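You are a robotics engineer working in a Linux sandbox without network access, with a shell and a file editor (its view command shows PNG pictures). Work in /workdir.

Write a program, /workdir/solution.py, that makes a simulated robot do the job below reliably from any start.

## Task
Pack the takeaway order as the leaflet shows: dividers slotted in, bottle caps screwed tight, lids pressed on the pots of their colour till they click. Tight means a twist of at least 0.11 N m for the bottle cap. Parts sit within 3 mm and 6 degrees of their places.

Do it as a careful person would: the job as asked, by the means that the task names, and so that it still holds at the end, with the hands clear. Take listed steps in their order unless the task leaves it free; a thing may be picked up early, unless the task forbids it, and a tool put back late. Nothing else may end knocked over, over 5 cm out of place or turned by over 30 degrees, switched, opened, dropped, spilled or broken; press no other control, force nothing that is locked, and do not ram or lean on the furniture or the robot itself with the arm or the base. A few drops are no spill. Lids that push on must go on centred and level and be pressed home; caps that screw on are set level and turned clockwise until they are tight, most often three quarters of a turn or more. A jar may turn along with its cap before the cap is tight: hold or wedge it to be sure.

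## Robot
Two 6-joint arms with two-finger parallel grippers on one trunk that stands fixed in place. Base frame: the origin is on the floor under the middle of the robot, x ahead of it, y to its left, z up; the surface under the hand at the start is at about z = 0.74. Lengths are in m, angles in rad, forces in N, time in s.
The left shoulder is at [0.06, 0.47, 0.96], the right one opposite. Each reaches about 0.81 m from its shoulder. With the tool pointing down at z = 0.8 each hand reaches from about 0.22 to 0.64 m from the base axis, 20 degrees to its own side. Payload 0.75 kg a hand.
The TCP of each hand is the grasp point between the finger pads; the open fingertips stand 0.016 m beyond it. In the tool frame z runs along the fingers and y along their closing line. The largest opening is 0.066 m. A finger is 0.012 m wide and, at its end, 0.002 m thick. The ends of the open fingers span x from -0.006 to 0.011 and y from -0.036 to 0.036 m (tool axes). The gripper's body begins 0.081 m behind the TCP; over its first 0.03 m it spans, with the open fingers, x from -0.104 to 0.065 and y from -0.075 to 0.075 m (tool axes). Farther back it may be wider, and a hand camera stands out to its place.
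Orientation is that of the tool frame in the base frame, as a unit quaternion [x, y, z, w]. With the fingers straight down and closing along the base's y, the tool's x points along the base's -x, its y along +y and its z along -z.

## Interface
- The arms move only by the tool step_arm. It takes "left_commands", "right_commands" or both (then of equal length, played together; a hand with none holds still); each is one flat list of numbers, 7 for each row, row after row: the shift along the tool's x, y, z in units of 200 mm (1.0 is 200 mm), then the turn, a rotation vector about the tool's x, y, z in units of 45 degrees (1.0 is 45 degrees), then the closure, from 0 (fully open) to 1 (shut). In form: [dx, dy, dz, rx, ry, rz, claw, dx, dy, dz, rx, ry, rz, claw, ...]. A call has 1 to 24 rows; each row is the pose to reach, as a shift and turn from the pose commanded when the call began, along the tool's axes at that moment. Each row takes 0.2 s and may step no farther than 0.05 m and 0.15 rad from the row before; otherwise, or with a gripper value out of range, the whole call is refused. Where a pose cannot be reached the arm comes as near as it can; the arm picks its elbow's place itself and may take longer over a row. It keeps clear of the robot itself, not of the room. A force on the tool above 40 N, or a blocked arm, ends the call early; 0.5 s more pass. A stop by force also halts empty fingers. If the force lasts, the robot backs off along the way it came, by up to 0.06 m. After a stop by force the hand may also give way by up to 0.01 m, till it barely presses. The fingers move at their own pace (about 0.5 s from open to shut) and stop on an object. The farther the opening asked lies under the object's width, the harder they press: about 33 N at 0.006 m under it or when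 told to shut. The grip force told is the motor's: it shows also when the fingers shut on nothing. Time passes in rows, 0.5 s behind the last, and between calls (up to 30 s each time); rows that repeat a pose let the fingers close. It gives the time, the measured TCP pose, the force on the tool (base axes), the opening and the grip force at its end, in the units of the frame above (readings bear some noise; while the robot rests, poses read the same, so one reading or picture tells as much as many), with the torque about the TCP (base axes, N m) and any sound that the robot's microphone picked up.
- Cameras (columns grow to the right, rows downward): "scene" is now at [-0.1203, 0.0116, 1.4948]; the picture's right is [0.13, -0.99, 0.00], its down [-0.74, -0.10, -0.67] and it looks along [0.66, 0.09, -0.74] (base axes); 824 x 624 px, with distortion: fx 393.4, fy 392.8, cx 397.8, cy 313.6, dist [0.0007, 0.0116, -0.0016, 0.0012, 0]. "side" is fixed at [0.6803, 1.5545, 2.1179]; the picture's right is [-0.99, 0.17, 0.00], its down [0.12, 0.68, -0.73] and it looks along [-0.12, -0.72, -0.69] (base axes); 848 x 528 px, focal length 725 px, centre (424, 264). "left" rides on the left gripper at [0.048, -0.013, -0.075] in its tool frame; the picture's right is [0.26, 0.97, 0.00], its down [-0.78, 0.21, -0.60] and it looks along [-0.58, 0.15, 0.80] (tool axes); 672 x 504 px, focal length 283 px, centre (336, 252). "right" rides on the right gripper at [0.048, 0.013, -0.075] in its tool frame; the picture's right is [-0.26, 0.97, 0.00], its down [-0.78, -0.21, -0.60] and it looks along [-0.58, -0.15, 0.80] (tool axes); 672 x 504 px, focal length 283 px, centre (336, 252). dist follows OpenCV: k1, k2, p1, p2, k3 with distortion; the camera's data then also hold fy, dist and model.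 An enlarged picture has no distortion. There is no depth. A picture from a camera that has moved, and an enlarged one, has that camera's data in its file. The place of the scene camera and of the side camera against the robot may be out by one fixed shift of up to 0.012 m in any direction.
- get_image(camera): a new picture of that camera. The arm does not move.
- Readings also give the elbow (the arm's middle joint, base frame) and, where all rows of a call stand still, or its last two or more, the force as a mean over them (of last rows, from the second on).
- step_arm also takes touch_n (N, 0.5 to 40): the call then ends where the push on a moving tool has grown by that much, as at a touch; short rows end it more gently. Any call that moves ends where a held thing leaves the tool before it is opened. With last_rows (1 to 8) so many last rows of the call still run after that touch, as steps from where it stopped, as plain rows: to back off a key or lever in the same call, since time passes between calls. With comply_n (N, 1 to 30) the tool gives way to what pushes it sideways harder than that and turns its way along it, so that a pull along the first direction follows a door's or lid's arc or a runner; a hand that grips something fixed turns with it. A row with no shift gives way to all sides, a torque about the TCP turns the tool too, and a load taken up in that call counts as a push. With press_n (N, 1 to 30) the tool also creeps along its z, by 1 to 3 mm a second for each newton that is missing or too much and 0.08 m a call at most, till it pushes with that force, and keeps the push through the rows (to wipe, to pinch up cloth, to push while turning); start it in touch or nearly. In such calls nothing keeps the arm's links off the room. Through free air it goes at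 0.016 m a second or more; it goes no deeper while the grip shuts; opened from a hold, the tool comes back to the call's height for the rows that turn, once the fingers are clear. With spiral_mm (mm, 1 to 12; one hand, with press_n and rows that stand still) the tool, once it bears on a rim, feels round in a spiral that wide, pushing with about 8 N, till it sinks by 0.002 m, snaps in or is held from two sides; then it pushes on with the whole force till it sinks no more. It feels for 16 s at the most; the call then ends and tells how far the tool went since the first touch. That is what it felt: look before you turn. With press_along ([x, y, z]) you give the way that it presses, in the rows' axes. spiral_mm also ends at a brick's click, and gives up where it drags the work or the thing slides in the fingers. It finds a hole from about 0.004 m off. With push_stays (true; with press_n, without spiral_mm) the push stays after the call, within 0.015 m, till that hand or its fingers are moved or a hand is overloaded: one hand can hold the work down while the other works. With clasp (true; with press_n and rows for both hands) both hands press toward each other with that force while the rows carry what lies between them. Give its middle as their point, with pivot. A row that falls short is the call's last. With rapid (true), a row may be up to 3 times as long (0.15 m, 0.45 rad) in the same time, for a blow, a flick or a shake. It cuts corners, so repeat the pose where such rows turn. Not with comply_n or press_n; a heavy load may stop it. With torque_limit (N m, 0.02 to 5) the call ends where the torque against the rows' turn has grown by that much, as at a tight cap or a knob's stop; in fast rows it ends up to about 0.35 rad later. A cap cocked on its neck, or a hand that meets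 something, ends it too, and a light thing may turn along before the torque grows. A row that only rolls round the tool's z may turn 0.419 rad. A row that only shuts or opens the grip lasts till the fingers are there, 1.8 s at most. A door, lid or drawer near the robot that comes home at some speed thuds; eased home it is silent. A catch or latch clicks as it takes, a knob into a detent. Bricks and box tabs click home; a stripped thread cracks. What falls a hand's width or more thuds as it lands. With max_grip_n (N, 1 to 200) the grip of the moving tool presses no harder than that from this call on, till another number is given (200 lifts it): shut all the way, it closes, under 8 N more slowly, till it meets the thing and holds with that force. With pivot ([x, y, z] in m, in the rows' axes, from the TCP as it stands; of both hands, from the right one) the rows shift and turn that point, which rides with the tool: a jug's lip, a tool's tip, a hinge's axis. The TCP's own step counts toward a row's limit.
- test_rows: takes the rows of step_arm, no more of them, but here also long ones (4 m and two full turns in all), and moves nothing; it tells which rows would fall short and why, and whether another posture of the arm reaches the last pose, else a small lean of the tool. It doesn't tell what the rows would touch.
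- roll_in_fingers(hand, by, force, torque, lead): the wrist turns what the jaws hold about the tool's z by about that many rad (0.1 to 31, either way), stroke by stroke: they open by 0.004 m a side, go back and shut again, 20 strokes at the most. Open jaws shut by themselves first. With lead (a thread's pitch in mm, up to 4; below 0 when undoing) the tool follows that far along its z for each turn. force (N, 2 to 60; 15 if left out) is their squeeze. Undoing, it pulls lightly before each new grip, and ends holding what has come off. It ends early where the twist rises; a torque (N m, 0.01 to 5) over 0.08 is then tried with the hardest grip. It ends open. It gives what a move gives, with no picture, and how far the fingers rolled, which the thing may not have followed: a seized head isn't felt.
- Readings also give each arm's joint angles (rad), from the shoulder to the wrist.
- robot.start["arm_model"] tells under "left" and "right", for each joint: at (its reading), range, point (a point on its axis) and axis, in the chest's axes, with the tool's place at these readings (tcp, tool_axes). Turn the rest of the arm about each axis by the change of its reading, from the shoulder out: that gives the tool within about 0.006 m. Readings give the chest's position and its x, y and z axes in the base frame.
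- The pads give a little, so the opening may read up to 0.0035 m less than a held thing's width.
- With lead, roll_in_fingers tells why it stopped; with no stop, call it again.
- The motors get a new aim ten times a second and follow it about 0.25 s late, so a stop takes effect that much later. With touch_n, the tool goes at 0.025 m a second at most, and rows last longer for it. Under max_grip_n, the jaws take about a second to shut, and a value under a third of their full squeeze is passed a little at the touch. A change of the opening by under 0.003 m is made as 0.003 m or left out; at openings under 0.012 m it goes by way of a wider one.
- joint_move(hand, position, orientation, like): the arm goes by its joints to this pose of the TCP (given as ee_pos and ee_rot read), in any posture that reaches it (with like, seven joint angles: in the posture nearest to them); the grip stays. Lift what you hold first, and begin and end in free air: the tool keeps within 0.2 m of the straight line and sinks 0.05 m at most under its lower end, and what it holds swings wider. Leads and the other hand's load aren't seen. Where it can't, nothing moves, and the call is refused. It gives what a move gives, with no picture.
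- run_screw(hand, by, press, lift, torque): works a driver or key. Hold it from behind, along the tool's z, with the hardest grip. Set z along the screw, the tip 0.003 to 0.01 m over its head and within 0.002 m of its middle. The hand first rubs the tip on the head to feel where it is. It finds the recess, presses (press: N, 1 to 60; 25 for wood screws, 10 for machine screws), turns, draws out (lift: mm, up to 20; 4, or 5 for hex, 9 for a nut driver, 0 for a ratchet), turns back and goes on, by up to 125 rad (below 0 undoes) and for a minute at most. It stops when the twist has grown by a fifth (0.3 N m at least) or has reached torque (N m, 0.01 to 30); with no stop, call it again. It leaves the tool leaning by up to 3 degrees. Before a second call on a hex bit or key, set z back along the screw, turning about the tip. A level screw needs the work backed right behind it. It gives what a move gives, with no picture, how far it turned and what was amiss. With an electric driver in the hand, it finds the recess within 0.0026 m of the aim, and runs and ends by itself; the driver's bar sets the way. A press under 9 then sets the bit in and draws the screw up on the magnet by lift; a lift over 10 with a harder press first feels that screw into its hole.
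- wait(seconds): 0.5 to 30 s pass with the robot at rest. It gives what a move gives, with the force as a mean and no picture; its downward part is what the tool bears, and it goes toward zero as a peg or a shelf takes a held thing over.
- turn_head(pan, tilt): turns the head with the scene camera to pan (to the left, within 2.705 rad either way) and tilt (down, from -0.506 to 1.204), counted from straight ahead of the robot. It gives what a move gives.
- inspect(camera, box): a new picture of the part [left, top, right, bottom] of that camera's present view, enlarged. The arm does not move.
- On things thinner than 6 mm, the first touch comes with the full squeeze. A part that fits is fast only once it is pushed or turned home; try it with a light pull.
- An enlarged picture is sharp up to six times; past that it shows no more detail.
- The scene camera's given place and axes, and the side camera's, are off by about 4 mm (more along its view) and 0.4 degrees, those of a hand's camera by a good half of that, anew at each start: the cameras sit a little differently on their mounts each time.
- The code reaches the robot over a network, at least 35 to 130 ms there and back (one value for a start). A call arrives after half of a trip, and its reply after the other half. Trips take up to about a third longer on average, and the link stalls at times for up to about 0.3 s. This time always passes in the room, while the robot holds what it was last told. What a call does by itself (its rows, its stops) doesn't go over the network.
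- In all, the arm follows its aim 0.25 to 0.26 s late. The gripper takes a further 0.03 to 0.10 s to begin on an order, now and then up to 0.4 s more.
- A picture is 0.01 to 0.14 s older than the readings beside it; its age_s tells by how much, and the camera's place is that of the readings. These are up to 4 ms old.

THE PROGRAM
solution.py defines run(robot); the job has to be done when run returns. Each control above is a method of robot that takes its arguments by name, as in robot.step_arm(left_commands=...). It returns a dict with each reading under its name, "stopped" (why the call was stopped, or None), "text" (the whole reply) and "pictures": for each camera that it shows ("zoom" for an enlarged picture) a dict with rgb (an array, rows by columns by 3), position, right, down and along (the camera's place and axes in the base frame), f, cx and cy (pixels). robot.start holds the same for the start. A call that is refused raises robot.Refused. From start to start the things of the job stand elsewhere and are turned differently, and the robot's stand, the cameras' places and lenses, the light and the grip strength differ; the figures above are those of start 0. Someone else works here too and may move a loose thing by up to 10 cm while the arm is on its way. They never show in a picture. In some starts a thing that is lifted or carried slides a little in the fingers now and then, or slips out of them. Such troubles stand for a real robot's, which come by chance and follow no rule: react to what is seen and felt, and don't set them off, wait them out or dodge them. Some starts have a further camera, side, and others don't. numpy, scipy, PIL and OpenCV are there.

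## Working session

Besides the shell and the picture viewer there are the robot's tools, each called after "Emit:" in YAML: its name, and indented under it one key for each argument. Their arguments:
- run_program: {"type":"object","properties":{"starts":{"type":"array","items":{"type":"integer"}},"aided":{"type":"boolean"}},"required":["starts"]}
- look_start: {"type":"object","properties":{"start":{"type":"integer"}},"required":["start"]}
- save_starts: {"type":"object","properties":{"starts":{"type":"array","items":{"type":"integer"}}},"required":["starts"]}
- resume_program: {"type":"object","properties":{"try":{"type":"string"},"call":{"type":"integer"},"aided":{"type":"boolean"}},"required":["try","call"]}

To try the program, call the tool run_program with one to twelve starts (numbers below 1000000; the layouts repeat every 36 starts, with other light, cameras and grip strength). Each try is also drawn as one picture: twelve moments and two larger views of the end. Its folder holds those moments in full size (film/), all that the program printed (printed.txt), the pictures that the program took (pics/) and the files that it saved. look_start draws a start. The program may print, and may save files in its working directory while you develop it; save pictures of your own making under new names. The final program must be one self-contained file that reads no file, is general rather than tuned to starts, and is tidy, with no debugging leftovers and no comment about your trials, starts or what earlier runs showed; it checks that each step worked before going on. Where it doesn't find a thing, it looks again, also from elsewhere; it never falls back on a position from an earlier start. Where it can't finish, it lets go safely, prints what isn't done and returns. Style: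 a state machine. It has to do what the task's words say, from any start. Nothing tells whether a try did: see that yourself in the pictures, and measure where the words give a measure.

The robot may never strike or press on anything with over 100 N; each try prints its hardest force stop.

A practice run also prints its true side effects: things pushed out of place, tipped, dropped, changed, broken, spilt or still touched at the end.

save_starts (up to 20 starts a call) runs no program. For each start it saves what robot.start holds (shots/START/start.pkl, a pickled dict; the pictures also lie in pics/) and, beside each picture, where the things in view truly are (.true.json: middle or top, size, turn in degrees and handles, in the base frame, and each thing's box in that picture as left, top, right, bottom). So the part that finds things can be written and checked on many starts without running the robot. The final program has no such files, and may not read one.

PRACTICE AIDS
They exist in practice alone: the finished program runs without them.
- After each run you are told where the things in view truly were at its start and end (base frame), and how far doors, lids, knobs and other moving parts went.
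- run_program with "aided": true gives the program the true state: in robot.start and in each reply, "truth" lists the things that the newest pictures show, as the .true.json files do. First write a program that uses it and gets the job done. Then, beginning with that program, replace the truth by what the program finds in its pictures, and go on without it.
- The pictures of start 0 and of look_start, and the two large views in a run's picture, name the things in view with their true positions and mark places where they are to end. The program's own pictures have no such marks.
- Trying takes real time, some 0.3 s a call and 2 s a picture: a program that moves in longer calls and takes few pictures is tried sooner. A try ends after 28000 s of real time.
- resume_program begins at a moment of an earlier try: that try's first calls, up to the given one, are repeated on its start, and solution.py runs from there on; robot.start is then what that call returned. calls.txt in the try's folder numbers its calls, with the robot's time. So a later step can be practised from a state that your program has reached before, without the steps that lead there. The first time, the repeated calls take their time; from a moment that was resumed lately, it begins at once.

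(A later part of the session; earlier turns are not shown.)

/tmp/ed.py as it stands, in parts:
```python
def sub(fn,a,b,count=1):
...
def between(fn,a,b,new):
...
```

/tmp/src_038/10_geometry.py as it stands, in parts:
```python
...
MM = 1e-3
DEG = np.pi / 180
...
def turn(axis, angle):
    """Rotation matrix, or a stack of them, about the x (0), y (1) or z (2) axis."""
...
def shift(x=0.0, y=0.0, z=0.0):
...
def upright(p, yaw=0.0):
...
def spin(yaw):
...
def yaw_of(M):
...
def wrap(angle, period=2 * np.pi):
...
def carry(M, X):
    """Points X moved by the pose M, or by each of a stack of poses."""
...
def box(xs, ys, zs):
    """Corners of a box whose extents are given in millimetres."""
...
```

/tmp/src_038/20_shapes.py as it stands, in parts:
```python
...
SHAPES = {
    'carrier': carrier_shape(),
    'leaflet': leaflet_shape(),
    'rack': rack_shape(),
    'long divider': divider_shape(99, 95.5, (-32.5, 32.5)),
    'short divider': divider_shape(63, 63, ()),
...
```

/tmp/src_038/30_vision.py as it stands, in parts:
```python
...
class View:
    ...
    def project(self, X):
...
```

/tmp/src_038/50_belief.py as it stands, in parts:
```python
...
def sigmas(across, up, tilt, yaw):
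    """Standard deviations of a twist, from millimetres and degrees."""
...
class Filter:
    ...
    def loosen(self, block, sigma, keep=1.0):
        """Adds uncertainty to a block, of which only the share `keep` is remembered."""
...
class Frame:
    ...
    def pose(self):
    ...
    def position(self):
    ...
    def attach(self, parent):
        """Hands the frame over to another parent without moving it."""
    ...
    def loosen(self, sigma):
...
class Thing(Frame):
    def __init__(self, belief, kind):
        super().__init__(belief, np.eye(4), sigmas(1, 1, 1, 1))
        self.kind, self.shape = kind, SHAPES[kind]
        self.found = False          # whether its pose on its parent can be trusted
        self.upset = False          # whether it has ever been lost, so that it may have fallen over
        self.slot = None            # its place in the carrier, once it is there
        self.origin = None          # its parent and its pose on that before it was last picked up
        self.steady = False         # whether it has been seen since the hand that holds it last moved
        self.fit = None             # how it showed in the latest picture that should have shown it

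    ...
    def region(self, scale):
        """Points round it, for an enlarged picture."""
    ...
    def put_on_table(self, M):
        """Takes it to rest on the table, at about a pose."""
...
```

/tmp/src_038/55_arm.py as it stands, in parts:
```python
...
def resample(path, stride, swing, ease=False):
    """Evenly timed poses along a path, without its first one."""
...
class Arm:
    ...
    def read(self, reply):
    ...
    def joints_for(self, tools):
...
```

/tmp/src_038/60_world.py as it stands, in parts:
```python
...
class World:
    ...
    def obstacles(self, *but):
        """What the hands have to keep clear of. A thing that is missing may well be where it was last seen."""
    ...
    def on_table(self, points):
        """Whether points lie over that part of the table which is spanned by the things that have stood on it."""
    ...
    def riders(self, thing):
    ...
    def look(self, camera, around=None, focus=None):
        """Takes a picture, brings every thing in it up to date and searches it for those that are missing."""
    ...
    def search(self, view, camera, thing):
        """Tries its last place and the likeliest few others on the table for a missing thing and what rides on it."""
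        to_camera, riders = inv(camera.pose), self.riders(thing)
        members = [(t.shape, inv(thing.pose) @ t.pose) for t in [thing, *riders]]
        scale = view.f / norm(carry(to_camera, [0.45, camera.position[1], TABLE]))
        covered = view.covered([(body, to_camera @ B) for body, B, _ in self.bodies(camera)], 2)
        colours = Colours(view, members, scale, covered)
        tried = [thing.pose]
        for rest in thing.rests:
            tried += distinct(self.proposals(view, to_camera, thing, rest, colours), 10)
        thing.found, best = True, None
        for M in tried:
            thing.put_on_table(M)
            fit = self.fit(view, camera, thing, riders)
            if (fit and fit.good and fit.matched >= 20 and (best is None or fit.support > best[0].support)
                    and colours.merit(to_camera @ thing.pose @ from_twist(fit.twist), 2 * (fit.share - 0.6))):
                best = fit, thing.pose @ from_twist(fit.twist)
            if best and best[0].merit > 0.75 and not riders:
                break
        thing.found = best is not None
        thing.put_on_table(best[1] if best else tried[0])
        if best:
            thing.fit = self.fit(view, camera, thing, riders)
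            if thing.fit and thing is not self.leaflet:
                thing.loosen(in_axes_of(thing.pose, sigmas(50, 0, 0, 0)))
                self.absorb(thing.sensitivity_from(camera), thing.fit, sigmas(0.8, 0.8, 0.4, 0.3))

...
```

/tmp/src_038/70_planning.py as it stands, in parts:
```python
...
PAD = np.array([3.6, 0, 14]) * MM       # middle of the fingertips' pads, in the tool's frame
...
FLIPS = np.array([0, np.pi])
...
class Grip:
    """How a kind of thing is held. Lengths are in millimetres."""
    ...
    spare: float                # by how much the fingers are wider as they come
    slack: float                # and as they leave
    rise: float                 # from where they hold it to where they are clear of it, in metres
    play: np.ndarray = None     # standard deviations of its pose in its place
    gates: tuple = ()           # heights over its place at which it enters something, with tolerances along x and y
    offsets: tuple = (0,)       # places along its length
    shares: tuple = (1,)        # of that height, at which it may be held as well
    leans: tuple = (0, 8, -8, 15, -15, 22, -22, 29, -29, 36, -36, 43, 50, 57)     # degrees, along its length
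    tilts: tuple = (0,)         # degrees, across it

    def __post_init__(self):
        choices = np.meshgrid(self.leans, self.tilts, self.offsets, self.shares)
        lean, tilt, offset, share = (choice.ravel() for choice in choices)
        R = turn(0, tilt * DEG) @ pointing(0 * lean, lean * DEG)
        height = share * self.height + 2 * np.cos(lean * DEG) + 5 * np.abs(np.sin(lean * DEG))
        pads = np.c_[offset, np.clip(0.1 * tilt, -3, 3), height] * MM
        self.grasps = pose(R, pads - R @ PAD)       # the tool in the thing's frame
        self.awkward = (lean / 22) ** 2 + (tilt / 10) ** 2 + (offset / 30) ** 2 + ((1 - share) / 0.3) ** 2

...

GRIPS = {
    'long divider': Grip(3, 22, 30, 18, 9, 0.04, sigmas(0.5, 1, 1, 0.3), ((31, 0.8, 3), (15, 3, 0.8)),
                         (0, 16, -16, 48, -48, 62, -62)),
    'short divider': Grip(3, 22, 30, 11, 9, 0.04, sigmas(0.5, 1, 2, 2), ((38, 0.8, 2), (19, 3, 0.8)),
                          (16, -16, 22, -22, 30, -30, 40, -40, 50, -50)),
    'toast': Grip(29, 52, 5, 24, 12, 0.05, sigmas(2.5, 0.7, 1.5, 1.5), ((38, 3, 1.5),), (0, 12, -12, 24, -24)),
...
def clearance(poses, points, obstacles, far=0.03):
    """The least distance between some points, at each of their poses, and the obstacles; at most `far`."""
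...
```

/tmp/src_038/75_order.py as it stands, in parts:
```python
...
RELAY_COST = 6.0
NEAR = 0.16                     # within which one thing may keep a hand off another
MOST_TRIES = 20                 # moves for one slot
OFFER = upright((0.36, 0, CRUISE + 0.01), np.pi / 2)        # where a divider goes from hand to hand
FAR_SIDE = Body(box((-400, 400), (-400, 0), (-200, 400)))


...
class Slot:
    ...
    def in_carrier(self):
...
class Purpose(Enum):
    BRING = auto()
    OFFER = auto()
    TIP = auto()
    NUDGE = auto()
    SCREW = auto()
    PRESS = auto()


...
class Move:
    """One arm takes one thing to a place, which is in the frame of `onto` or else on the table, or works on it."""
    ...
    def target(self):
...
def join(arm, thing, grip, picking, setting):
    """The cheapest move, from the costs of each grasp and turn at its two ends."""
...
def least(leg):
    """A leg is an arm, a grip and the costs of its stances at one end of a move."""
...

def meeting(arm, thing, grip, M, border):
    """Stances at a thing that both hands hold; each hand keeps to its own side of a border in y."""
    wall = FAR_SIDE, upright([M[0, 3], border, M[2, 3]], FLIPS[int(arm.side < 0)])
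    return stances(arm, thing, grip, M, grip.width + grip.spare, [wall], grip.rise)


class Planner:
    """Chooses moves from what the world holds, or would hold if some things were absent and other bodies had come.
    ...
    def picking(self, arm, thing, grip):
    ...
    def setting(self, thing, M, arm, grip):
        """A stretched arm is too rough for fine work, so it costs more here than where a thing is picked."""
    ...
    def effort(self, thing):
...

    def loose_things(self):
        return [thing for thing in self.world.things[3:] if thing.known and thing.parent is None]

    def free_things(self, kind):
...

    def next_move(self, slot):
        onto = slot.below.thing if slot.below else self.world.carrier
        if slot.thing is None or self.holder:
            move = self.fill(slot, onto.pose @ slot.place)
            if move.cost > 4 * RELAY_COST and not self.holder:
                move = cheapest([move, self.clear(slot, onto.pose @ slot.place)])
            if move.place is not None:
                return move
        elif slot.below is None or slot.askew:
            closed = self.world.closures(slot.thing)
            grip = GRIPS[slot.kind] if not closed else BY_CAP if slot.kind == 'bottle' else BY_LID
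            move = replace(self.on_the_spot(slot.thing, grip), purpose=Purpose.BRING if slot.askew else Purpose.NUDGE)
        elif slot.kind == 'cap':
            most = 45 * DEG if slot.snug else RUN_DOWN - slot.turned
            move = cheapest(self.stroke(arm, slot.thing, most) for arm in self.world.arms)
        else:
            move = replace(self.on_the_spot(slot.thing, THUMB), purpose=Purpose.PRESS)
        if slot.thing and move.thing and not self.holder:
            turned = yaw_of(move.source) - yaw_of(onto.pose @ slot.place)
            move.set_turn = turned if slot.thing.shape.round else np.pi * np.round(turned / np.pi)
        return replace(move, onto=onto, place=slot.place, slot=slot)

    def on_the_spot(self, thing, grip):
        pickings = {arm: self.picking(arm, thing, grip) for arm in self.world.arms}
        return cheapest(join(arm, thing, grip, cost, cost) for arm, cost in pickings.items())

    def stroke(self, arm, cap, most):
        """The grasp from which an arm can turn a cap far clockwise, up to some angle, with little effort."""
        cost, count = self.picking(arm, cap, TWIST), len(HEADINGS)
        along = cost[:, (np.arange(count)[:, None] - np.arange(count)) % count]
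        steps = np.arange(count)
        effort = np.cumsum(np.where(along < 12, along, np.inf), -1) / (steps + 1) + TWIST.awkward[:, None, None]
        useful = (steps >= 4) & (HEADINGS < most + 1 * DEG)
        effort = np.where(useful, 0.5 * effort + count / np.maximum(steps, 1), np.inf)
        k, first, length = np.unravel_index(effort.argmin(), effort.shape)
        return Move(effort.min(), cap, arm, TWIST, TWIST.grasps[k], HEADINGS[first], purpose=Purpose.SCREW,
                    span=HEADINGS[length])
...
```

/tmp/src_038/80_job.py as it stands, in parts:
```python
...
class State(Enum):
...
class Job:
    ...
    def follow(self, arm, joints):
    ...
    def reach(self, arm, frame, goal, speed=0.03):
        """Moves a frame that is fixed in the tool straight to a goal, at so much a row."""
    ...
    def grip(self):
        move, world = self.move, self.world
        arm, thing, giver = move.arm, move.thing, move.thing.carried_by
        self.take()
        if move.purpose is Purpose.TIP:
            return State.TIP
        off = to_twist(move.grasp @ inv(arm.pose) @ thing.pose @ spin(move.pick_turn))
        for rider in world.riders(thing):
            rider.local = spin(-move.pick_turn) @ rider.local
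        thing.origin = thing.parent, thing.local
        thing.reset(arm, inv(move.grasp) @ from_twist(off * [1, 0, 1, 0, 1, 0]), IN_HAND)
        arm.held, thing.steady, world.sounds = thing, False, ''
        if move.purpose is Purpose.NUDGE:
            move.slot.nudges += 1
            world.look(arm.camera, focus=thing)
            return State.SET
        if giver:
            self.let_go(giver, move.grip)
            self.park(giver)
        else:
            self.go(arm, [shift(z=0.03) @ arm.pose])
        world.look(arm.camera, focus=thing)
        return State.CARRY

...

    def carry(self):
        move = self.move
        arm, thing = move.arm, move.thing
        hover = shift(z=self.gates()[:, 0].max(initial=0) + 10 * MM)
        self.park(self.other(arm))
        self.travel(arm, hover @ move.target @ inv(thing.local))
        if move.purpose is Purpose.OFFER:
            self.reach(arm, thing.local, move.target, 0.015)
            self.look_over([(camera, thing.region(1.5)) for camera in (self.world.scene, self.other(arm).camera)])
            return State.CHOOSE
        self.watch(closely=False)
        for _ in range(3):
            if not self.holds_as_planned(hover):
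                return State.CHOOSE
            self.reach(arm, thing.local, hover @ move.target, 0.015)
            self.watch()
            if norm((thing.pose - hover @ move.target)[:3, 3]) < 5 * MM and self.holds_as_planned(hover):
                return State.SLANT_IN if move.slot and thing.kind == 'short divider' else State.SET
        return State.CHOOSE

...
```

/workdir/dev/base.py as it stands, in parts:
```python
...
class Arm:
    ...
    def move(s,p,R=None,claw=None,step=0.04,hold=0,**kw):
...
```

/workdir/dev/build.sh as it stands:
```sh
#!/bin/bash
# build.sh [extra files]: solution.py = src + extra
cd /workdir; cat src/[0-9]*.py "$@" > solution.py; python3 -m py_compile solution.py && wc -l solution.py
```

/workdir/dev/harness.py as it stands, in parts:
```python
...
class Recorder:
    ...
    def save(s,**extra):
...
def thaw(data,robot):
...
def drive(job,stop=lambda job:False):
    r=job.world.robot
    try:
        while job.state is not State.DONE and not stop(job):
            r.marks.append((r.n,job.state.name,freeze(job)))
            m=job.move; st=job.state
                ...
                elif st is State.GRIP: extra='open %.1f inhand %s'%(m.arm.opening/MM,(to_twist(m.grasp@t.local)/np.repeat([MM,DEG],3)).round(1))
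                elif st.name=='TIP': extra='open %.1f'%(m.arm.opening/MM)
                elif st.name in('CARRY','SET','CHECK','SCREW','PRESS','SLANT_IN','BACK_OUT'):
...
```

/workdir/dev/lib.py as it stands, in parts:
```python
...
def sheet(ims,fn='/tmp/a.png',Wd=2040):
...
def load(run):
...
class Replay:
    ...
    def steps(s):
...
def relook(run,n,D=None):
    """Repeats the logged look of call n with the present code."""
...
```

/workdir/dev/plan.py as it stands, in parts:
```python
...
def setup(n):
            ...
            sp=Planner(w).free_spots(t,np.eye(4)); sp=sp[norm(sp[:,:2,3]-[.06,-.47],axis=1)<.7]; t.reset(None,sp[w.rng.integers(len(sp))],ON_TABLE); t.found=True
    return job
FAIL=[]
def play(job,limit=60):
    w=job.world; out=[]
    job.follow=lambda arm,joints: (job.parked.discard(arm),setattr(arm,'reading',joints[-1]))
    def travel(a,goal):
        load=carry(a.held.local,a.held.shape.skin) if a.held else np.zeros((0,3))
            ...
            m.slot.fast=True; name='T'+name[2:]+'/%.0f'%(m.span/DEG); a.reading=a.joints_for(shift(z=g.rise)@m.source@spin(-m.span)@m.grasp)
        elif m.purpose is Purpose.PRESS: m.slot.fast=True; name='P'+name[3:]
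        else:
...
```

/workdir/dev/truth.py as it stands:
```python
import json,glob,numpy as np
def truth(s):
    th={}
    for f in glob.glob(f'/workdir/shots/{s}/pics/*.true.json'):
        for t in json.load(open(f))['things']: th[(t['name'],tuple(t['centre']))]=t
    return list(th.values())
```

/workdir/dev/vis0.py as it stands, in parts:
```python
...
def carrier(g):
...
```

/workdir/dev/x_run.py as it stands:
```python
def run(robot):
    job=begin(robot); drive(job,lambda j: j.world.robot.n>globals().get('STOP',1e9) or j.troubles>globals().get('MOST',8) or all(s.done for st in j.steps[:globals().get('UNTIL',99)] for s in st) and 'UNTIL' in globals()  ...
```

View /tmp/a.png

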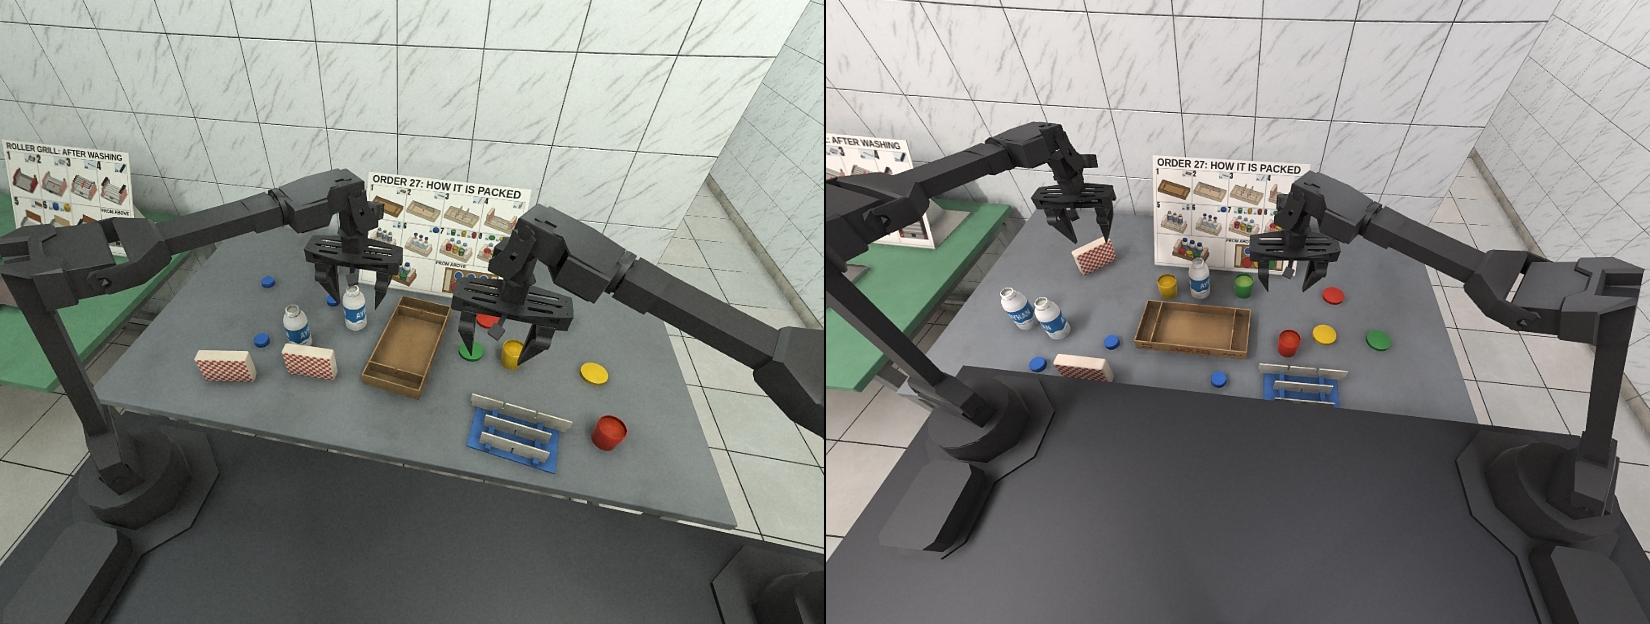

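```bash
cd /workdir && export OMP_NUM_THREADS=1 OPENBLAS_NUM_THREADS=1 && cat > /tmp/arr.py <<'E'
exec(open('/workdir/dev/plan.py').read())
for n in map(int,sys.argv[1:]):
    job=setup(n); world=job.world; t0=time.time(); res=[]
    for flip in FLIPS:
        planner, cs = Planner(world, absent=world.things[1:]), []
        for slot in job.slots:
            M = world.carrier.pose @ spin(flip) @ slot.in_carrier
            thing, grip = next(t for t in world.things if t.kind == slot.kind), GRIPS[slot.kind]
            cs.append(min(100, *[least((arm, grip, planner.setting(thing, M, arm, grip))) for arm in world.arms]))
            planner.coming.append((thing.shape.body, M))
        res.append(cs)
    wt=np.array([3 if s.kind=='cap' else 1 for s in job.slots]); cs=min(res,key=lambda c:wt@c)
    p=Planner(world); eff=[Planner(world,absent=world.things[3:3+k] if k else ()).effort(t) if k==0 else Planner(world,absent=[x for x in world.things[3:6] if x is not t]).effort(t) for k,t in enumerate(world.things[3:6])]
    print('%2d %.1fs'%(n,time.time()-t0),'car',(world.carrier.position[:2]/MM).round(),'%4.0f'%(yaw_of(world.carrier.pose)/DEG),'sum %.0f'%(wt@cs),' '.join('%.0f'%c for c in cs),'| rack',(world.rack.position[:2]/MM).round(),' '.join('%.0f'%c for c in eff),flush=True)
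E
(python3 /tmp/arr.py $(seq 0 17) > /tmp/a1.txt 2>&1 & python3 /tmp/arr.py $(seq 18 35) > /tmp/a2.txt 2>&1; wait); cat /tmp/a1.txt /tmp/a2.txt
```

```text
 0 4.3s car [432.  64.]  -88 sum 24 0 1 1 0 0 0 0 1 0 1 2 2 2 2 2 2 3 | rack [ 276. -237.] 0 0 0
 1 4.4s car [436. 111.]   68 sum 20 0 1 1 0 1 0 0 1 0 0 1 2 2 2 3 2 3 | rack [ 417. -258.] 0 1 1
 2 4.8s car [395.  96.]  152 sum 19 0 1 1 0 3 0 0 0 0 0 0 2 2 3 2 2 3 | rack [ 275. -213.] 0 0 0
 3 2.3s car [498.  28.]  -90 sum 47 2 1 3 0 1 1 3 2 1 2 2 3 2 3 3 2 4 | rack [ 294. -183.] 0 0 0
 4 3.4s car [499. 131.]  -83 sum 29 0 1 1 0 4 0 1 2 0 1 2 2 2 2 2 2 3 | rack [ 343. -174.] 0 0 0
 5 4.9s car [368. 169.]   15 sum 14 0 1 1 0 0 0 0 0 0 0 0 2 1 3 2 1 2 | rack [ 274. -215.] 0 0 0
 6 4.0s car [433.  -6.]  -86 sum 26 1 1 1 0 0 0 1 1 1 1 1 2 2 2 2 2 2 | rack [ 291. -287.] 0 0 0
 7 3.8s car [437.  35.]  -90 sum 26 1 1 2 0 0 0 1 1 0 1 1 2 2 2 2 2 3 | rack [ 272. -293.] 0 0 0
 8 2.9s car [484.  68.]   15 sum 36 1 1 1 3 0 2 1 1 2 1 1 2 2 3 3 2 2 | rack [ 425. -166.] 0 1 1
 9 4.3s car [456. 255.] -177 sum 15 0 1 1 0 1 0 0 0 0 0 0 2 1 3 2 1 2 | rack [302. -98.] 0 0 0
10 4.7s car [426. 134.]  -94 sum 18 0 1 1 0 1 0 0 0 0 0 1 2 2 2 2 2 3 | rack [ 269. -180.] 0 0 0
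11 5.3s car [396. -10.]  -91 sum 20 0 1 1 0 0 0 1 0 0 1 0 2 2 2 2 2 2 | rack [ 299. -303.] 0 0 0
12 4.2s car [437.  11.] -143 sum 30 1 1 1 0 1 0 1 1 0 0 1 4 2 4 3 3 5 | rack [ 243. -289.] 0 11 0
13 5.0s car [433. 106.]  -90 sum 20 0 1 1 0 1 0 0 1 0 0 1 2 2 2 2 2 3 | rack [ 302. -230.] 0 0 0
14 5.2s car [425. 167.]  -90 sum 15 0 1 1 0 0 0 0 0 0 0 0 2 2 2 2 2 2 | rack [275. -81.] 0 0 0
15 3.4s car [476. -64.]  179 sum 45 1 1 2 0 7 0 1 8 1 1 2 2 2 2 2 2 3 | rack [ 352. -289.] 0 0 0
16 3.8s car [483. 124.]   91 sum 26 0 1 1 0 3 0 1 2 0 1 1 2 2 2 2 2 3 | rack [ 284. -150.] 0 0 0
17 5.2s car [412.  74.] -106 sum 20 0 1 1 0 0 0 0 1 0 0 1 2 2 2 2 2 3 | rack [ 325. -272.] 0 0 0
18 5.3s car [402. 116.]  -88 sum 17 0 1 1 0 1 0 0 0 0 0 0 2 2 2 2 2 3 | rack [ 339. -224.] 0 0 0
19 5.4s car [360. 129.]   -8 sum 14 0 1 1 0 0 0 0 0 0 0 0 2 1 3 2 1 2 | rack [ 279. -101.] 0 0 0
20 4.2s car [454. 182.]   -1 sum 17 0 1 1 0 2 0 0 0 0 0 0 2 1 3 2 1 3 | rack [ 282. -208.] 0 0 0
21 4.7s car [423. 300.]   90 sum 14 0 1 1 0 0 0 0 0 0 0 0 2 1 2 2 2 2 | rack [ 275. -139.] 0 0 0
22 6.7s car [320.  91.]  -91 sum 15 0 1 1 0 0 0 0 0 0 0 0 2 2 2 2 2 2 | rack [ 285. -240.] 0 0 0
23 4.7s car [454. 143.]  -88 sum 19 0 1 1 0 1 0 0 1 0 0 1 2 2 2 2 2 3 | rack [295. -50.] 0 0 0
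24 5.0s car [468. 241.]   11 sum 15 0 1 1 0 1 0 0 0 0 0 0 2 1 3 2 1 2 | rack [ 290. -221.] 0 0 0
25 4.8s car [455. 142.]  -93 sum 19 0 1 1 0 1 0 0 1 0 0 1 2 2 2 2 2 3 | rack [ 283. -116.] 0 0 0
26 4.8s car [420.  10.]  174 sum 28 1 1 2 0 4 0 0 1 0 0 1 2 2 2 2 2 3 | rack [ 304. -191.] 0 0 0
27 4.3s car [435.   0.]  -90 sum 27 1 1 1 0 0 0 1 0 1 2 1 2 2 2 2 2 2 | rack [ 275. -334.] 0 0 0
28 4.8s car [453. 169.] -135 sum 17 0 1 1 0 0 0 0 0 0 0 0 2 2 4 2 2 2 | rack [ 300. -118.] 0 0 0
29 4.9s car [435.  50.]  -90 sum 24 0 1 1 0 0 0 1 1 0 1 1 2 2 2 2 2 3 | rack [ 275. -243.] 0 0 0
30 5.2s car [420.  31.] -167 sum 24 1 1 1 0 2 0 0 1 0 0 1 3 2 3 2 2 4 | rack [ 320. -252.] 0 0 0
31 4.7s car [435.  34.]  -90 sum 25 1 1 2 0 0 0 1 1 0 1 1 2 2 2 2 2 3 | rack [ 310. -267.] 0 0 0
32 3.2s car [518. 126.]  172 sum 129 0 3 1 100 0 2 1 0 2 1 0 2 2 3 3 2 2 | rack [ 333. -121.] 0 0 0
33 4.1s car [452. -60.] -175 sum 38 1 2 1 8 0 1 0 0 1 0 0 4 2 4 4 3 4 | rack [ 276. -319.] 0 0 0
34 5.2s car [385. 150.]  -90 sum 15 0 1 1 0 0 0 0 0 0 0 0 2 2 2 2 2 2 | rack [ 245. -123.] 0 inf 0
35 4.8s car [440.  70.]   91 sum 25 0 1 1 0 1 0 1 2 0 1 2 2 2 2 2 2 3 | rack [ 278. -211.] 0 0 0
```

```bash
cd /workdir && export OMP_NUM_THREADS=1 OPENBLAS_NUM_THREADS=1 && ls runs/038_start34/pics/*.png | sed 's/.*\///' | sort -n | sed -n '1,90p' | tr '\n' ' '; python3 - <<'E'
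from PIL import Image
import glob,os
fs=sorted(glob.glob('runs/038_start34/pics/*right.png'),key=lambda f:int(os.path.basename(f).split('_')[0]))
print([os.path.basename(f) for f in fs[:16]])
S=Image.new('RGB',(2020,1010))
for k,f in enumerate([fs[i] for i in (1,2,4,7,9,11)]): S.paste(Image.open(f),(k%3*674,k//3*506))
S.thumbnail((1700,1700)); S.save('/tmp/a.png')
E
```

```text
000_left.png 000_right.png 000_scene.png 000_side.png 005_zoom.png 006_zoom.png 008_zoom.png 009_zoom.png 010_left.png 011_right.png 012_zoom.png 014_zoom.png 015_zoom.png 019_left.png 021_left.png 024_left.png 028_left.png 032_zoom.png 033_zoom.png 034_left.png 036_zoom.png 037_zoom.png 038_left.png 048_left.png 052_zoom.png 053_zoom.png 055_zoom.png 059_left.png 061_left.png 064_left.png 068_left.png 072_zoom.png 073_zoom.png 075_left.png 077_zoom.png 078_zoom.png 079_left.png 083_zoom.png 084_zoom.png 085_left.png 087_zoom.png 088_zoom.png 089_left.png 096_left.png 103_zoom.png 104_zoom.png 105_zoom.png 106_zoom.png 107_left.png 108_right.png 109_zoom.png 111_zoom.png 112_zoom.png 113_zoom.png 114_left.png 115_right.png 116_zoom.png 117_zoom.png 119_zoom.png 120_zoom.png 121_left.png 122_right.png 123_zoom.png 124_zoom.png 125_zoom.png 126_zoom.png 127_left.png 128_right.png 129_zoom.png 130_zoom.png 131_zoom.png 134_left.png 136_left.png 142_left.png 145_zoom.png 146_zoom.png 147_left.png 150_zoom.png 151_zoom.png 152_left.png 167_left.png 171_left.png 173_left.png 175_left.png 185_left.png 189_zoom.png 190_zoom.png 191_left.png 193_zoom.png 194_zoom.png ['000_right.png', '011_right.png', '108_right.png', '115_right.png', '122_right.png', '128_right.png', '784_right.png', '786_right.png', '792_right.png', '795_right.png', '797_right.png', '803_right.png', '807_right.png', '809_right.png', '811_right.png',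 '815_right.png']
```

View /tmp/a.png

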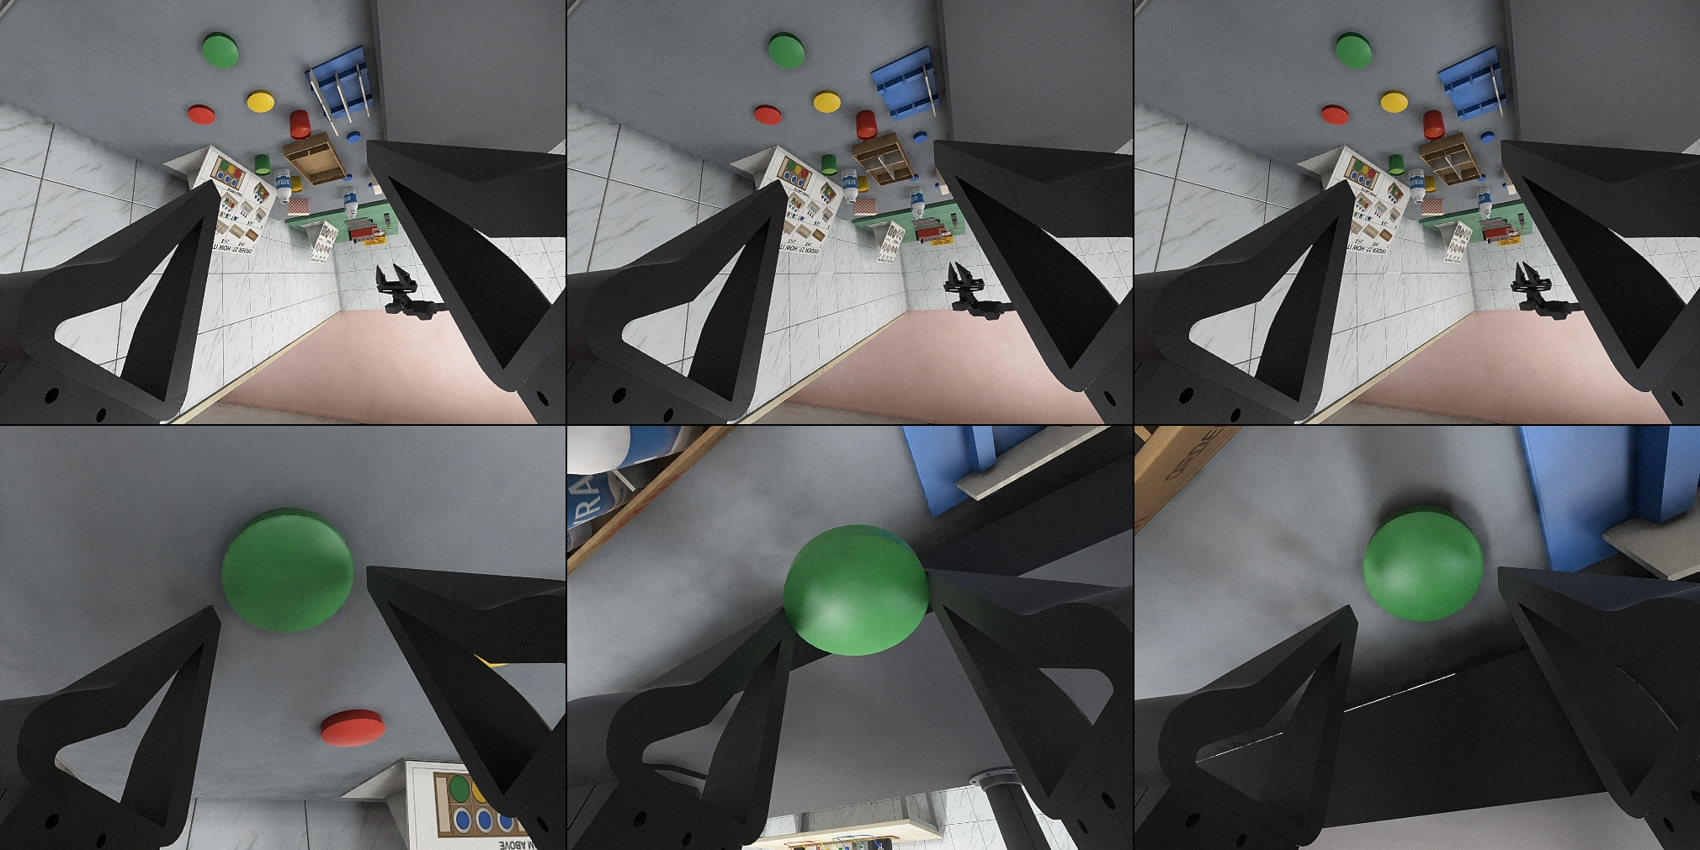

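```bash
cd /workdir && export OMP_NUM_THREADS=1 OPENBLAS_NUM_THREADS=1 && cat > /tmp/rk.py <<'E'
exec(open('/workdir/dev/lib.py').read())
def wire(im,view,M,P,c):
    P=np.array(P)
    for i in range(len(P)):
        for j in range(i):
            if (np.abs(P[i]-P[j])>1e-6).sum()==1:
                X=carry(M,P[i]+(P[j]-P[i])*np.linspace(0,1,60)[:,None]); X=X[X[:,2]>.02]
                if len(X)>1: cv2.polylines(im,[(view.project(X)*K).astype('i4')],False,c,1,cv2.LINE_AA)
K=1.5; ims=[]
for run in ('034_start167','034_start146'):
    D=load(run); k=0
    for l in D['looks']:
        job=thaw(l[4],None)
        if job.move and job.move.thing.kind=='short divider' and job.state.name in('GRIP',) and l[1]!='scene' and job.move.thing.parent is job.world.rack or job.move and job.state.name=='GRIP' and job.move.thing.kind=='short divider':
            k+=1
            if k not in(3,4): continue
            job,cam,around,pic,tr=relook(run,l[0],D); w=job.world; v=w.look(cam,around)
            im=cv2.resize(pic['rgb'],None,fx=K,fy=K); C=inv(cam.pose)
            for P in (box((-85, 85), (-55, 55), (0, 7)),box((-50, -40), (-52, 52), (0, 20)), box((40, 50), (-52, 52), (0, 20))): wire(im,v,C@w.rack.pose,P,(255,255,0))
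            wire(im,v,C,box((-300, 177), (-625, 625), (740, 835)),(255,0,255)); ims.append(im)
sheet(ims)
E
python3 /tmp/rk.py
```

```text
(no output)
```

View /tmp/a.png

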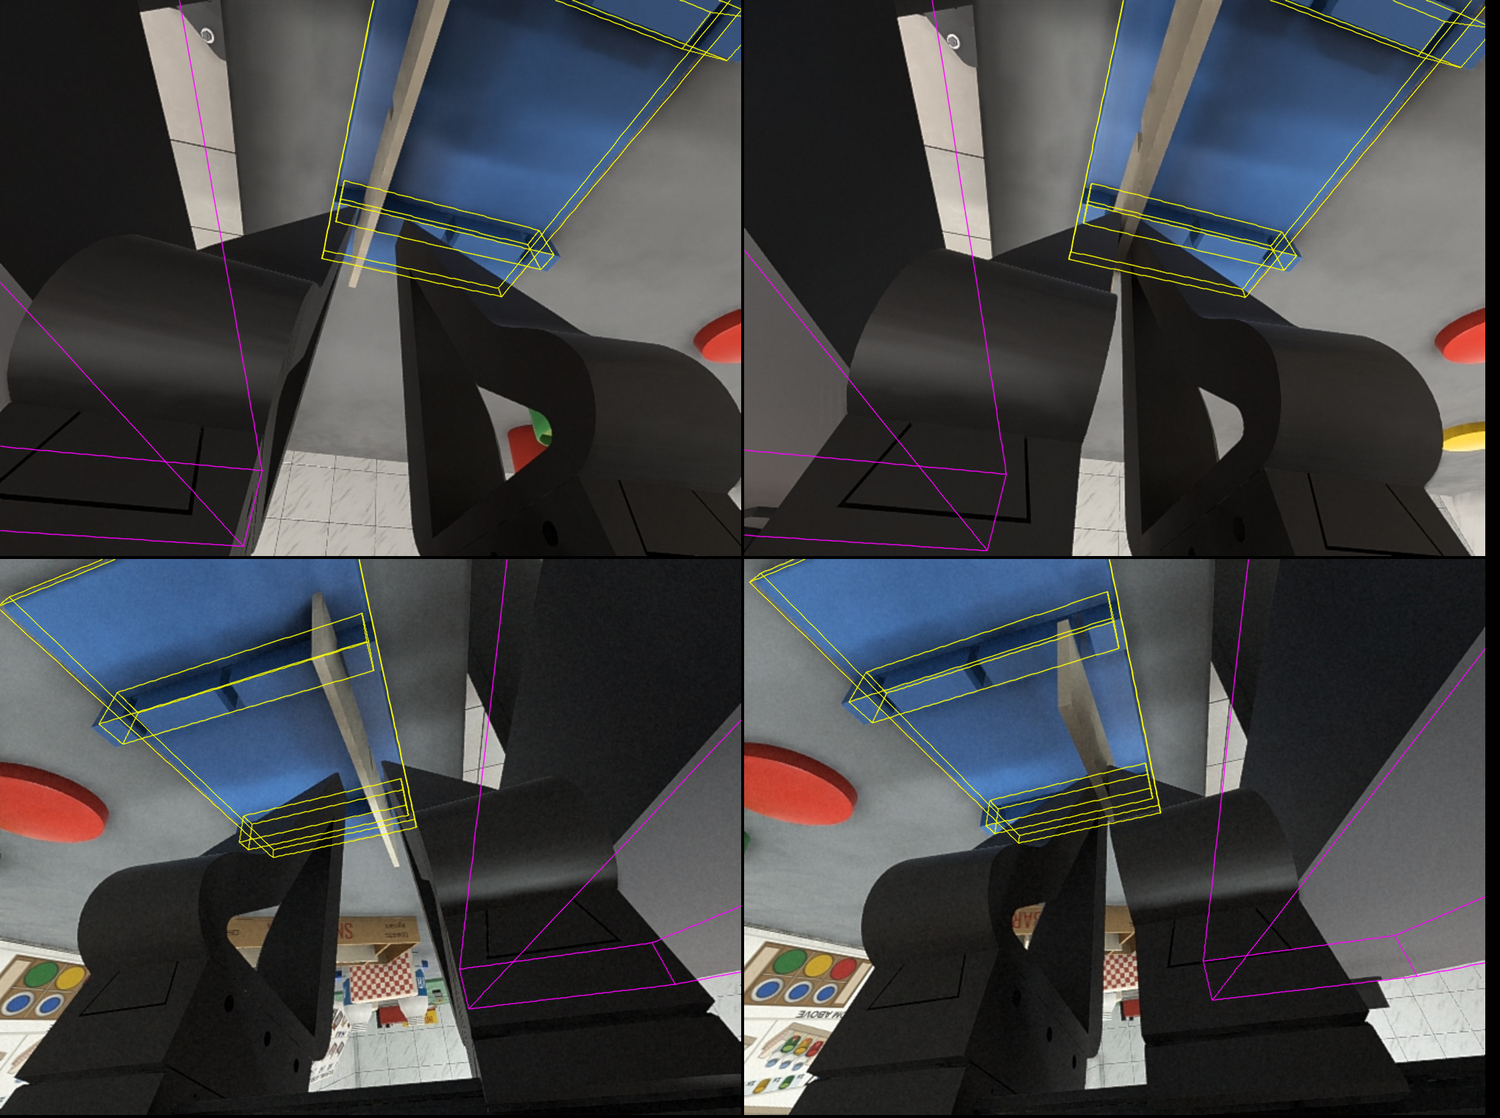

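```bash
cd /workdir && export OMP_NUM_THREADS=1 OPENBLAS_NUM_THREADS=1 && python3 - <<'E'
exec(open('/tmp/ed.py').read())
P='src/70_planning.py'; O='src/75_order.py'; J='src/80_job.py'
sub(P,'''    tilts: tuple = (0,)         # degrees, across it
''','''    tilts: tuple = (0,)         # degrees, across it
    handle: tuple = (0, 0, 0)   # x, y and turn of the part by which it is held
''')
sub(P,'''        self.grasps = pose(R, pads - R @ PAD)       # the tool in the thing's frame
''','''        handle = upright(np.r_[self.handle[:2], 0] * MM, self.handle[2] * DEG)
        self.grasps = handle @ pose(R, pads - R @ PAD)      # the tool in the thing's frame
''')
sub(P,'''GRIPS = {
''','''GRIPS = {
    'carrier': Grip(3, 20, 20, 14, 12, 0.04, offsets=(0, 65, -65), leans=range(-36, 37, 9), handle=(0, 65, 0)),
    'rack': Grip(10, 11, 20, 16, 14, 0.05, offsets=(0, 20, -20), leans=range(-36, 37, 9), handle=(45, 0, 90)),
''')
sub(O,'''MOST_TRIES = 20                 # moves for one slot
''','''MOST_TRIES = 20                 # moves for one slot
DRAGS = [shift(*turn(2, k * np.pi / 4)[:2, 0] * way * MM) for way in (14, 22, 30) for k in range(8)]
LEEWAY = 0.04                   # within which the carrier and the rack stay of where they stood at first
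''')
sub(O,'''    TIP = auto()
''','''    TIP = auto()
    DRAG = auto()
''')
sub(O,'''    def loose_things(self):''','''    def tightness(self, slot):
        """What it costs at the least to work at a slot."""
        thing, grip = slot.thing or next(t for t in self.world.things if t.kind == slot.kind), GRIPS[slot.kind]
        M = self.world.carrier.pose @ slot.in_carrier
        return min(least((arm, grip, self.setting(thing, M, arm, grip))) for arm in self.world.arms)

    def loose_things(self):''')
sub(O,'''    def next_move(self, slot):
        onto =''','''    def next_move(self, slot):
        """The next move for a slot; where that is hard, dragging the carrier or the rack may come first."""
        move, world = self.work_on(slot), self.world
        if move.cost < 3 * RELAY_COST or self.holder:
            return move
        drag = self.drag(world.carrier, lambda planner: planner.tightness(slot))
        racked = [thing for thing in self.free_things(slot.kind) if thing.parent is world.rack]
        if racked and not (drag or slot.thing):
            drag = self.drag(world.rack, lambda planner: min(map(planner.effort, racked)))
        return drag or move

    def drag(self, thing, cost_of):
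        """A move that drags the carrier or the rack a little way, if that brings some cost down by enough."""
        world, grip, start = self.world, GRIPS[thing.kind], thing.local
        load = np.concatenate([carry(t.pose, t.shape.skin) for t in [thing, *world.riders(thing)]])
        leeway = max(LEEWAY, norm(thing.position - thing.home))

        def holds():
            planner = Planner(world, coming=[(t.shape.body, t.pose) for t in world.riders(thing)])
            return np.array([planner.picking(arm, thing, grip) for arm in world.arms])

        best, before, bound = None, holds() + grip.awkward[:, None], cost_of(self) - 2 * RELAY_COST
        for step, room in zip(DRAGS, clearance(np.array(DRAGS), load, self.obstacles(thing))):
            thing.local = step @ start
            stays = norm(thing.position - thing.home) < leeway and world.on_table(thing.region(0.8)).all()
            if bound > 0 and room > 4 * MM and stays:
                cost = before + holds() + cost_of(Planner(world)) + 3 - room / 0.01
                if cost.min() < bound:
                    bound, (side, k, flip) = cost.min(), np.unravel_index(cost.argmin(), cost.shape)
                    best = Move(RELAY_COST + bound, thing, world.arms[side], grip, grip.grasps[k], FLIPS[flip],
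                                FLIPS[flip], place=thing.local, purpose=Purpose.DRAG)
        thing.local = start
        return best

    def work_on(self, slot):
        onto =''')
sub('src/50_belief.py','''        self.slot = None            # its place in the carrier, once it is there
''','''        self.home = None            # where it was first found
        self.slot = None            # its place in the carrier, once it is there
''')
sub('src/60_world.py','''        if best:
            thing.fit =''','''        if best:
            thing.home = thing.position if thing.home is None else thing.home
            thing.fit =''')
sub(J,'''    TIP = auto()
''','''    TIP = auto()
    DRAG = auto()
''')
sub(J,'''        if move.purpose is Purpose.TIP:
            return State.TIP
''','''        if move.purpose in (Purpose.TIP, Purpose.DRAG):
            return State[move.purpose.name]
''')
sub(J,'''    def carry(self):''','''    def drag(self):
        """Slides the carrier or the rack over the table."""
        move = self.move
        arm, thing, start = move.arm, move.thing, move.arm.pose
        self.reach(arm, np.eye(4), pose(p=(move.target - move.source)[:3, 3] * [1, 1, 0]) @ start, 0.005)
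        thing.local = pose(p=(arm.pose - start)[:3, 3] * [1, 1, 0]) @ thing.local
        thing.loosen(sigmas(3, 0, 0, 2))
        return State.RELEASE

    def carry(self):''')
s=open('dev/plan.py').read()
s=s.replace("        elif m.purpose is Purpose.PRESS: m.slot.fast","        elif m.purpose is Purpose.DRAG: name+='%s'%((m.place-m.thing.pose)[:2,3]/MM).round(); m.thing.local=m.place; a.reading=a.joints_for(shift(z=g.rise)@m.target@m.grasp)\n        elif m.purpose is Purpose.PRESS: m.slot.fast")
s=s.replace("    w=job.world; out=[]\n","    w=job.world; out=[]\n    for t in w.things: t.home=t.position\n")
open('dev/plan.py','w').write(s)
E
grep -n "def arrange" -A22 src/80_job.py; python3 dev/plan.py 32 & python3 dev/plan.py 34; wait
```

```text
315:    def arrange(self):
316-        """Either long side of the carrier may be its back: takes the one that leaves the hands more room."""
317-        if self.arranged:
318-            return State.CHOOSE
319-        world, costs = self.world, []
320-        for flip in FLIPS:
321-            planner, cost = Planner(world, absent=world.things[1:]), 0.0
322-            for slot in self.slots:
323-                M = world.carrier.pose @ spin(flip) @ slot.in_carrier
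324-                thing, grip = next(t for t in world.things if t.kind == slot.kind), GRIPS[slot.kind]
325-                cost += min(100, *[least((arm, grip, planner.setting(thing, M, arm, grip)))
326-                                   for arm in world.arms]) * (3 if slot.kind == 'cap' else 1)
327-                planner.coming.append((thing.shape.body, M))
328-            costs.append(cost)
329-        for slot in self.slots:
330-            if not slot.below:
331-                slot.place = spin(FLIPS[np.argmin(costs)]) @ slot.place
332-        self.arranged = True
333-        return State.CHOOSE
334-
335-    def due(self, held):
336-        """The slots to work on: those for what is in a hand, else what is begun, else those of the present step."""
337-        if held and held.slot:
34 9s [no hand can get at the short divider]
32 17s [no hand can get at the toast]
```

```bash
cd /workdir && export OMP_NUM_THREADS=1 OPENBLAS_NUM_THREADS=1 && python3 - <<'E'
exec(open('/tmp/ed.py').read())
sub('dev/plan.py',"    return job\nFAIL","    for t in w.things[3:6]: t.attach(w.rack)\n    for t in w.things: t.home=t.position\n    return job\nFAIL")
sub('src/80_job.py','''                M = world.carrier.pose @ spin(flip) @ slot.in_carrier
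                thing, grip = next(t for t in world.things if t.kind == slot.kind), GRIPS[slot.kind]
                cost += min(100, *[least((arm, grip, planner.setting(thing, M, arm, grip)))
                                   for arm in world.arms]) * (3 if slot.kind == 'cap' else 1)
                planner.coming.append((thing.shape.body, M))
''','''                cost += min(planner.tightness(slot, flip), 100) * (3 if slot.kind == 'cap' else 1)
                planner.coming.append((SHAPES[slot.kind].body, world.carrier.pose @ spin(flip) @ slot.in_carrier))
''')
sub('src/75_order.py','''    def tightness(self, slot):
        """What it costs at the least to work at a slot."""''','''    def tightness(self, slot, flip=0.0):
        """What it costs at the least to work at a slot, with the order turned in the carrier by some angle."""''')
sub('src/75_order.py','''        M = self.world.carrier.pose @ slot.in_carrier
        return min(''','''        M = self.world.carrier.pose @ spin(flip) @ slot.in_carrier
        return min(''')
E
cat > /tmp/d32.py <<'E'
exec(open('/workdir/dev/plan.py').read())
job=setup(32); play(job,3); w=job.world; p=Planner(w)
for s in job.steps[2]:
    print(s.in_carrier[:2,3],p.tightness(s)); start=w.carrier.local
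    for st in DRAGS[8:]:
        w.carrier.local=st@start; print((st[:2,3]/MM).round(),'%.1f'%Planner(w).tightness(s),w.on_table(w.carrier.region(.8)).all(),end='; ')
    w.carrier.local=start; print()
pl=Planner(w,coming=[(t.shape.body,t.pose) for t in w.riders(w.carrier)]); print([pl.picking(a,w.carrier,GRIPS['carrier']).min() for a in w.arms])
E
python3 /tmp/d32.py; python3 dev/plan.py 34
```

```text
[-0.117  0.   ] inf
[22.  0.] inf True; [16. 16.] inf True; [ 0. 22.] inf True; [-16.  16.] inf True; [-22.   0.] inf True; [-16. -16.] inf True; [ -0. -22.] inf True; [ 16. -16.] inf True; [30.  0.] inf True; [21. 21.] inf True; [ 0. 30.] inf True; [-21.  21.] inf True; [-30.   0.] inf True; [-21. -21.] inf True; [ -0. -30.] inf True; [ 21. -21.] inf True; 
[0.117 0.   ] 0.1827223630952629
[22.  0.] 0.2 True; [16. 16.] 0.2 True; [ 0. 22.] 0.2 True; [-16.  16.] 0.2 True; [-22.   0.] 0.2 True; [-16. -16.] 0.2 True; [ -0. -22.] 0.2 True; [ 16. -16.] 0.2 True; [30.  0.] 0.2 True; [21. 21.] 0.2 True; [ 0. 30.] 0.2 True; [-21.  21.] 0.2 True; [-30.   0.] 0.2 True; [-21. -21.] 0.2 True; [ -0. -30.] 0.2 True; [ 21. -21.] 0.2 True; 
[np.float64(0.031555789650528965), np.float64(inf)]
34 50s ra:r7@9DRAG45[ 16. -16.] to:l5@18TIP0 red:r9R grd:r10R yed:r11@8R
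```

```bash
cd /workdir && export OMP_NUM_THREADS=1 OPENBLAS_NUM_THREADS=1 && python3 - <<'E'
exec(open('/tmp/ed.py').read())
P='src/70_planning.py'; O='src/75_order.py'; J='src/80_job.py'
sub(P,"'carrier': Grip(3, 20, 20,","'carrier': Grip(3, 20, 30,")
sub(P,"'rack': Grip(10, 11, 20,","'rack': Grip(10, 11, 30,")
between(O,'DRAGS = [','OFFER = ','''DRAGS = [upright((x * MM, y * MM, 0), yaw * DEG) for x, y in itertools.product(range(-28, 29, 14), repeat=2)
         if np.hypot(x, y) < 32 for yaw in (0, 9, -9, 18, -18)]
LEEWAY = np.array([0.04, 21 * DEG])     # within which the carrier and the rack stay of how they stood at first
''')
sub(O,'''def meeting(arm''','''def apart(a, b):
    """The distance and the turn between two poses on the table, as shares of the leeway."""
    return np.array([norm((a - b)[:2, 3]), abs(wrap(yaw_of(a) - yaw_of(b), np.pi))]) / LEEWAY


def meeting(arm''')
between(O,'    def drag(self, thing, cost_of):','    def work_on(','''    def drag(self, thing, cost_of):
        """A move that drags the carrier or the rack a little way, if that brings some cost down by enough."""
        world, grip, start = self.world, GRIPS[thing.kind], thing.pose
        load = np.concatenate([carry(inv(start) @ t.pose, t.shape.skin) for t in [thing, *world.riders(thing)]])

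        def holds():
            planner = Planner(world, coming=[(t.shape.body, t.pose) for t in world.riders(thing)])
            return np.array([planner.picking(arm, thing, grip) for arm in world.arms])

        best, bound, picking = None, cost_of(self) - 2 * RELAY_COST, holds() + grip.awkward[:, None]
        for M, room in zip(start @ DRAGS, clearance(start @ DRAGS, load, self.obstacles(thing))):
            thing.local, cost = M, picking + 3 - room / 0.01 + (apart(M, start) ** 2).sum()
            stays = np.all(apart(M, thing.home) <= np.maximum(apart(start, thing.home), 1))
            if cost.min() < bound and stays and room > 4 * MM and world.on_table(thing.region(0.8)).all():
                cost = cost + holds() + cost_of(Planner(world))
                if cost.min() < bound:
                    bound, (side, k, flip) = cost.min(), np.unravel_index(cost.argmin(), cost.shape)
                    best = Move(RELAY_COST + bound, thing, world.arms[side], grip, grip.grasps[k], FLIPS[flip],
                                FLIPS[flip], place=M, purpose=Purpose.DRAG)
        thing.local = start
        return best

''')
sub('src/50_belief.py',"# where it was first found","# its pose when it was first found")
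sub('src/60_world.py',"thing.home = thing.position if","thing.home = thing.pose if")
between(J,'    def drag(self):','    def carry(self):','''    def drag(self):
        """Slides the carrier or the rack over the table."""
        move = self.move
        arm, thing, hold = move.arm, move.thing, inv(move.arm.pose) @ move.source
        self.follow(arm, arm.joints_for(np.array(resample([arm.pose, move.target @ inv(hold)], 0.005, 0.03))))
        thing.put_on_table(arm.pose @ hold @ spin(-move.pick_turn))
        return State.RELEASE

''')
s=open('dev/plan.py').read()
s=s.replace("t.home=t.position","t.home=t.pose").replace("name+='%s'%((m.place-m.thing.pose)[:2,3]/MM).round();","name+='%s%+.0f'%(((m.place-m.thing.pose)[:2,3]/MM).round(),wrap(yaw_of(m.place)-yaw_of(m.thing.pose))/DEG);")
open('dev/plan.py','w').write(s)
E
python3 dev/plan.py 32 & python3 dev/plan.py 34; wait
```

```text
32 36s ca:l12@18DRAG0[-30. -10.]+18 grt:r10@29R yet:r8@8R ret:r11@15R red:r34@43R grd:r12@29R yed:r20R yed:l12@43
34 50s ra:r8@9DRAG45[ 14. -14.]+0 to:l5@18TIP0 red:r9R grd:r10R yed:r11R
```

```bash
cd /workdir && export OMP_NUM_THREADS=1 OPENBLAS_NUM_THREADS=1 && sed -i "s/elif st.name=='TIP'/elif st.name in('TIP','DRAG')/" dev/harness.py && printf 'MOST=10\nUNTIL=3\n' > /tmp/opt.py && dev/build.sh dev/harness.py dev/x_run.py /tmp/opt.py
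```

```text
2738 solution.py
```

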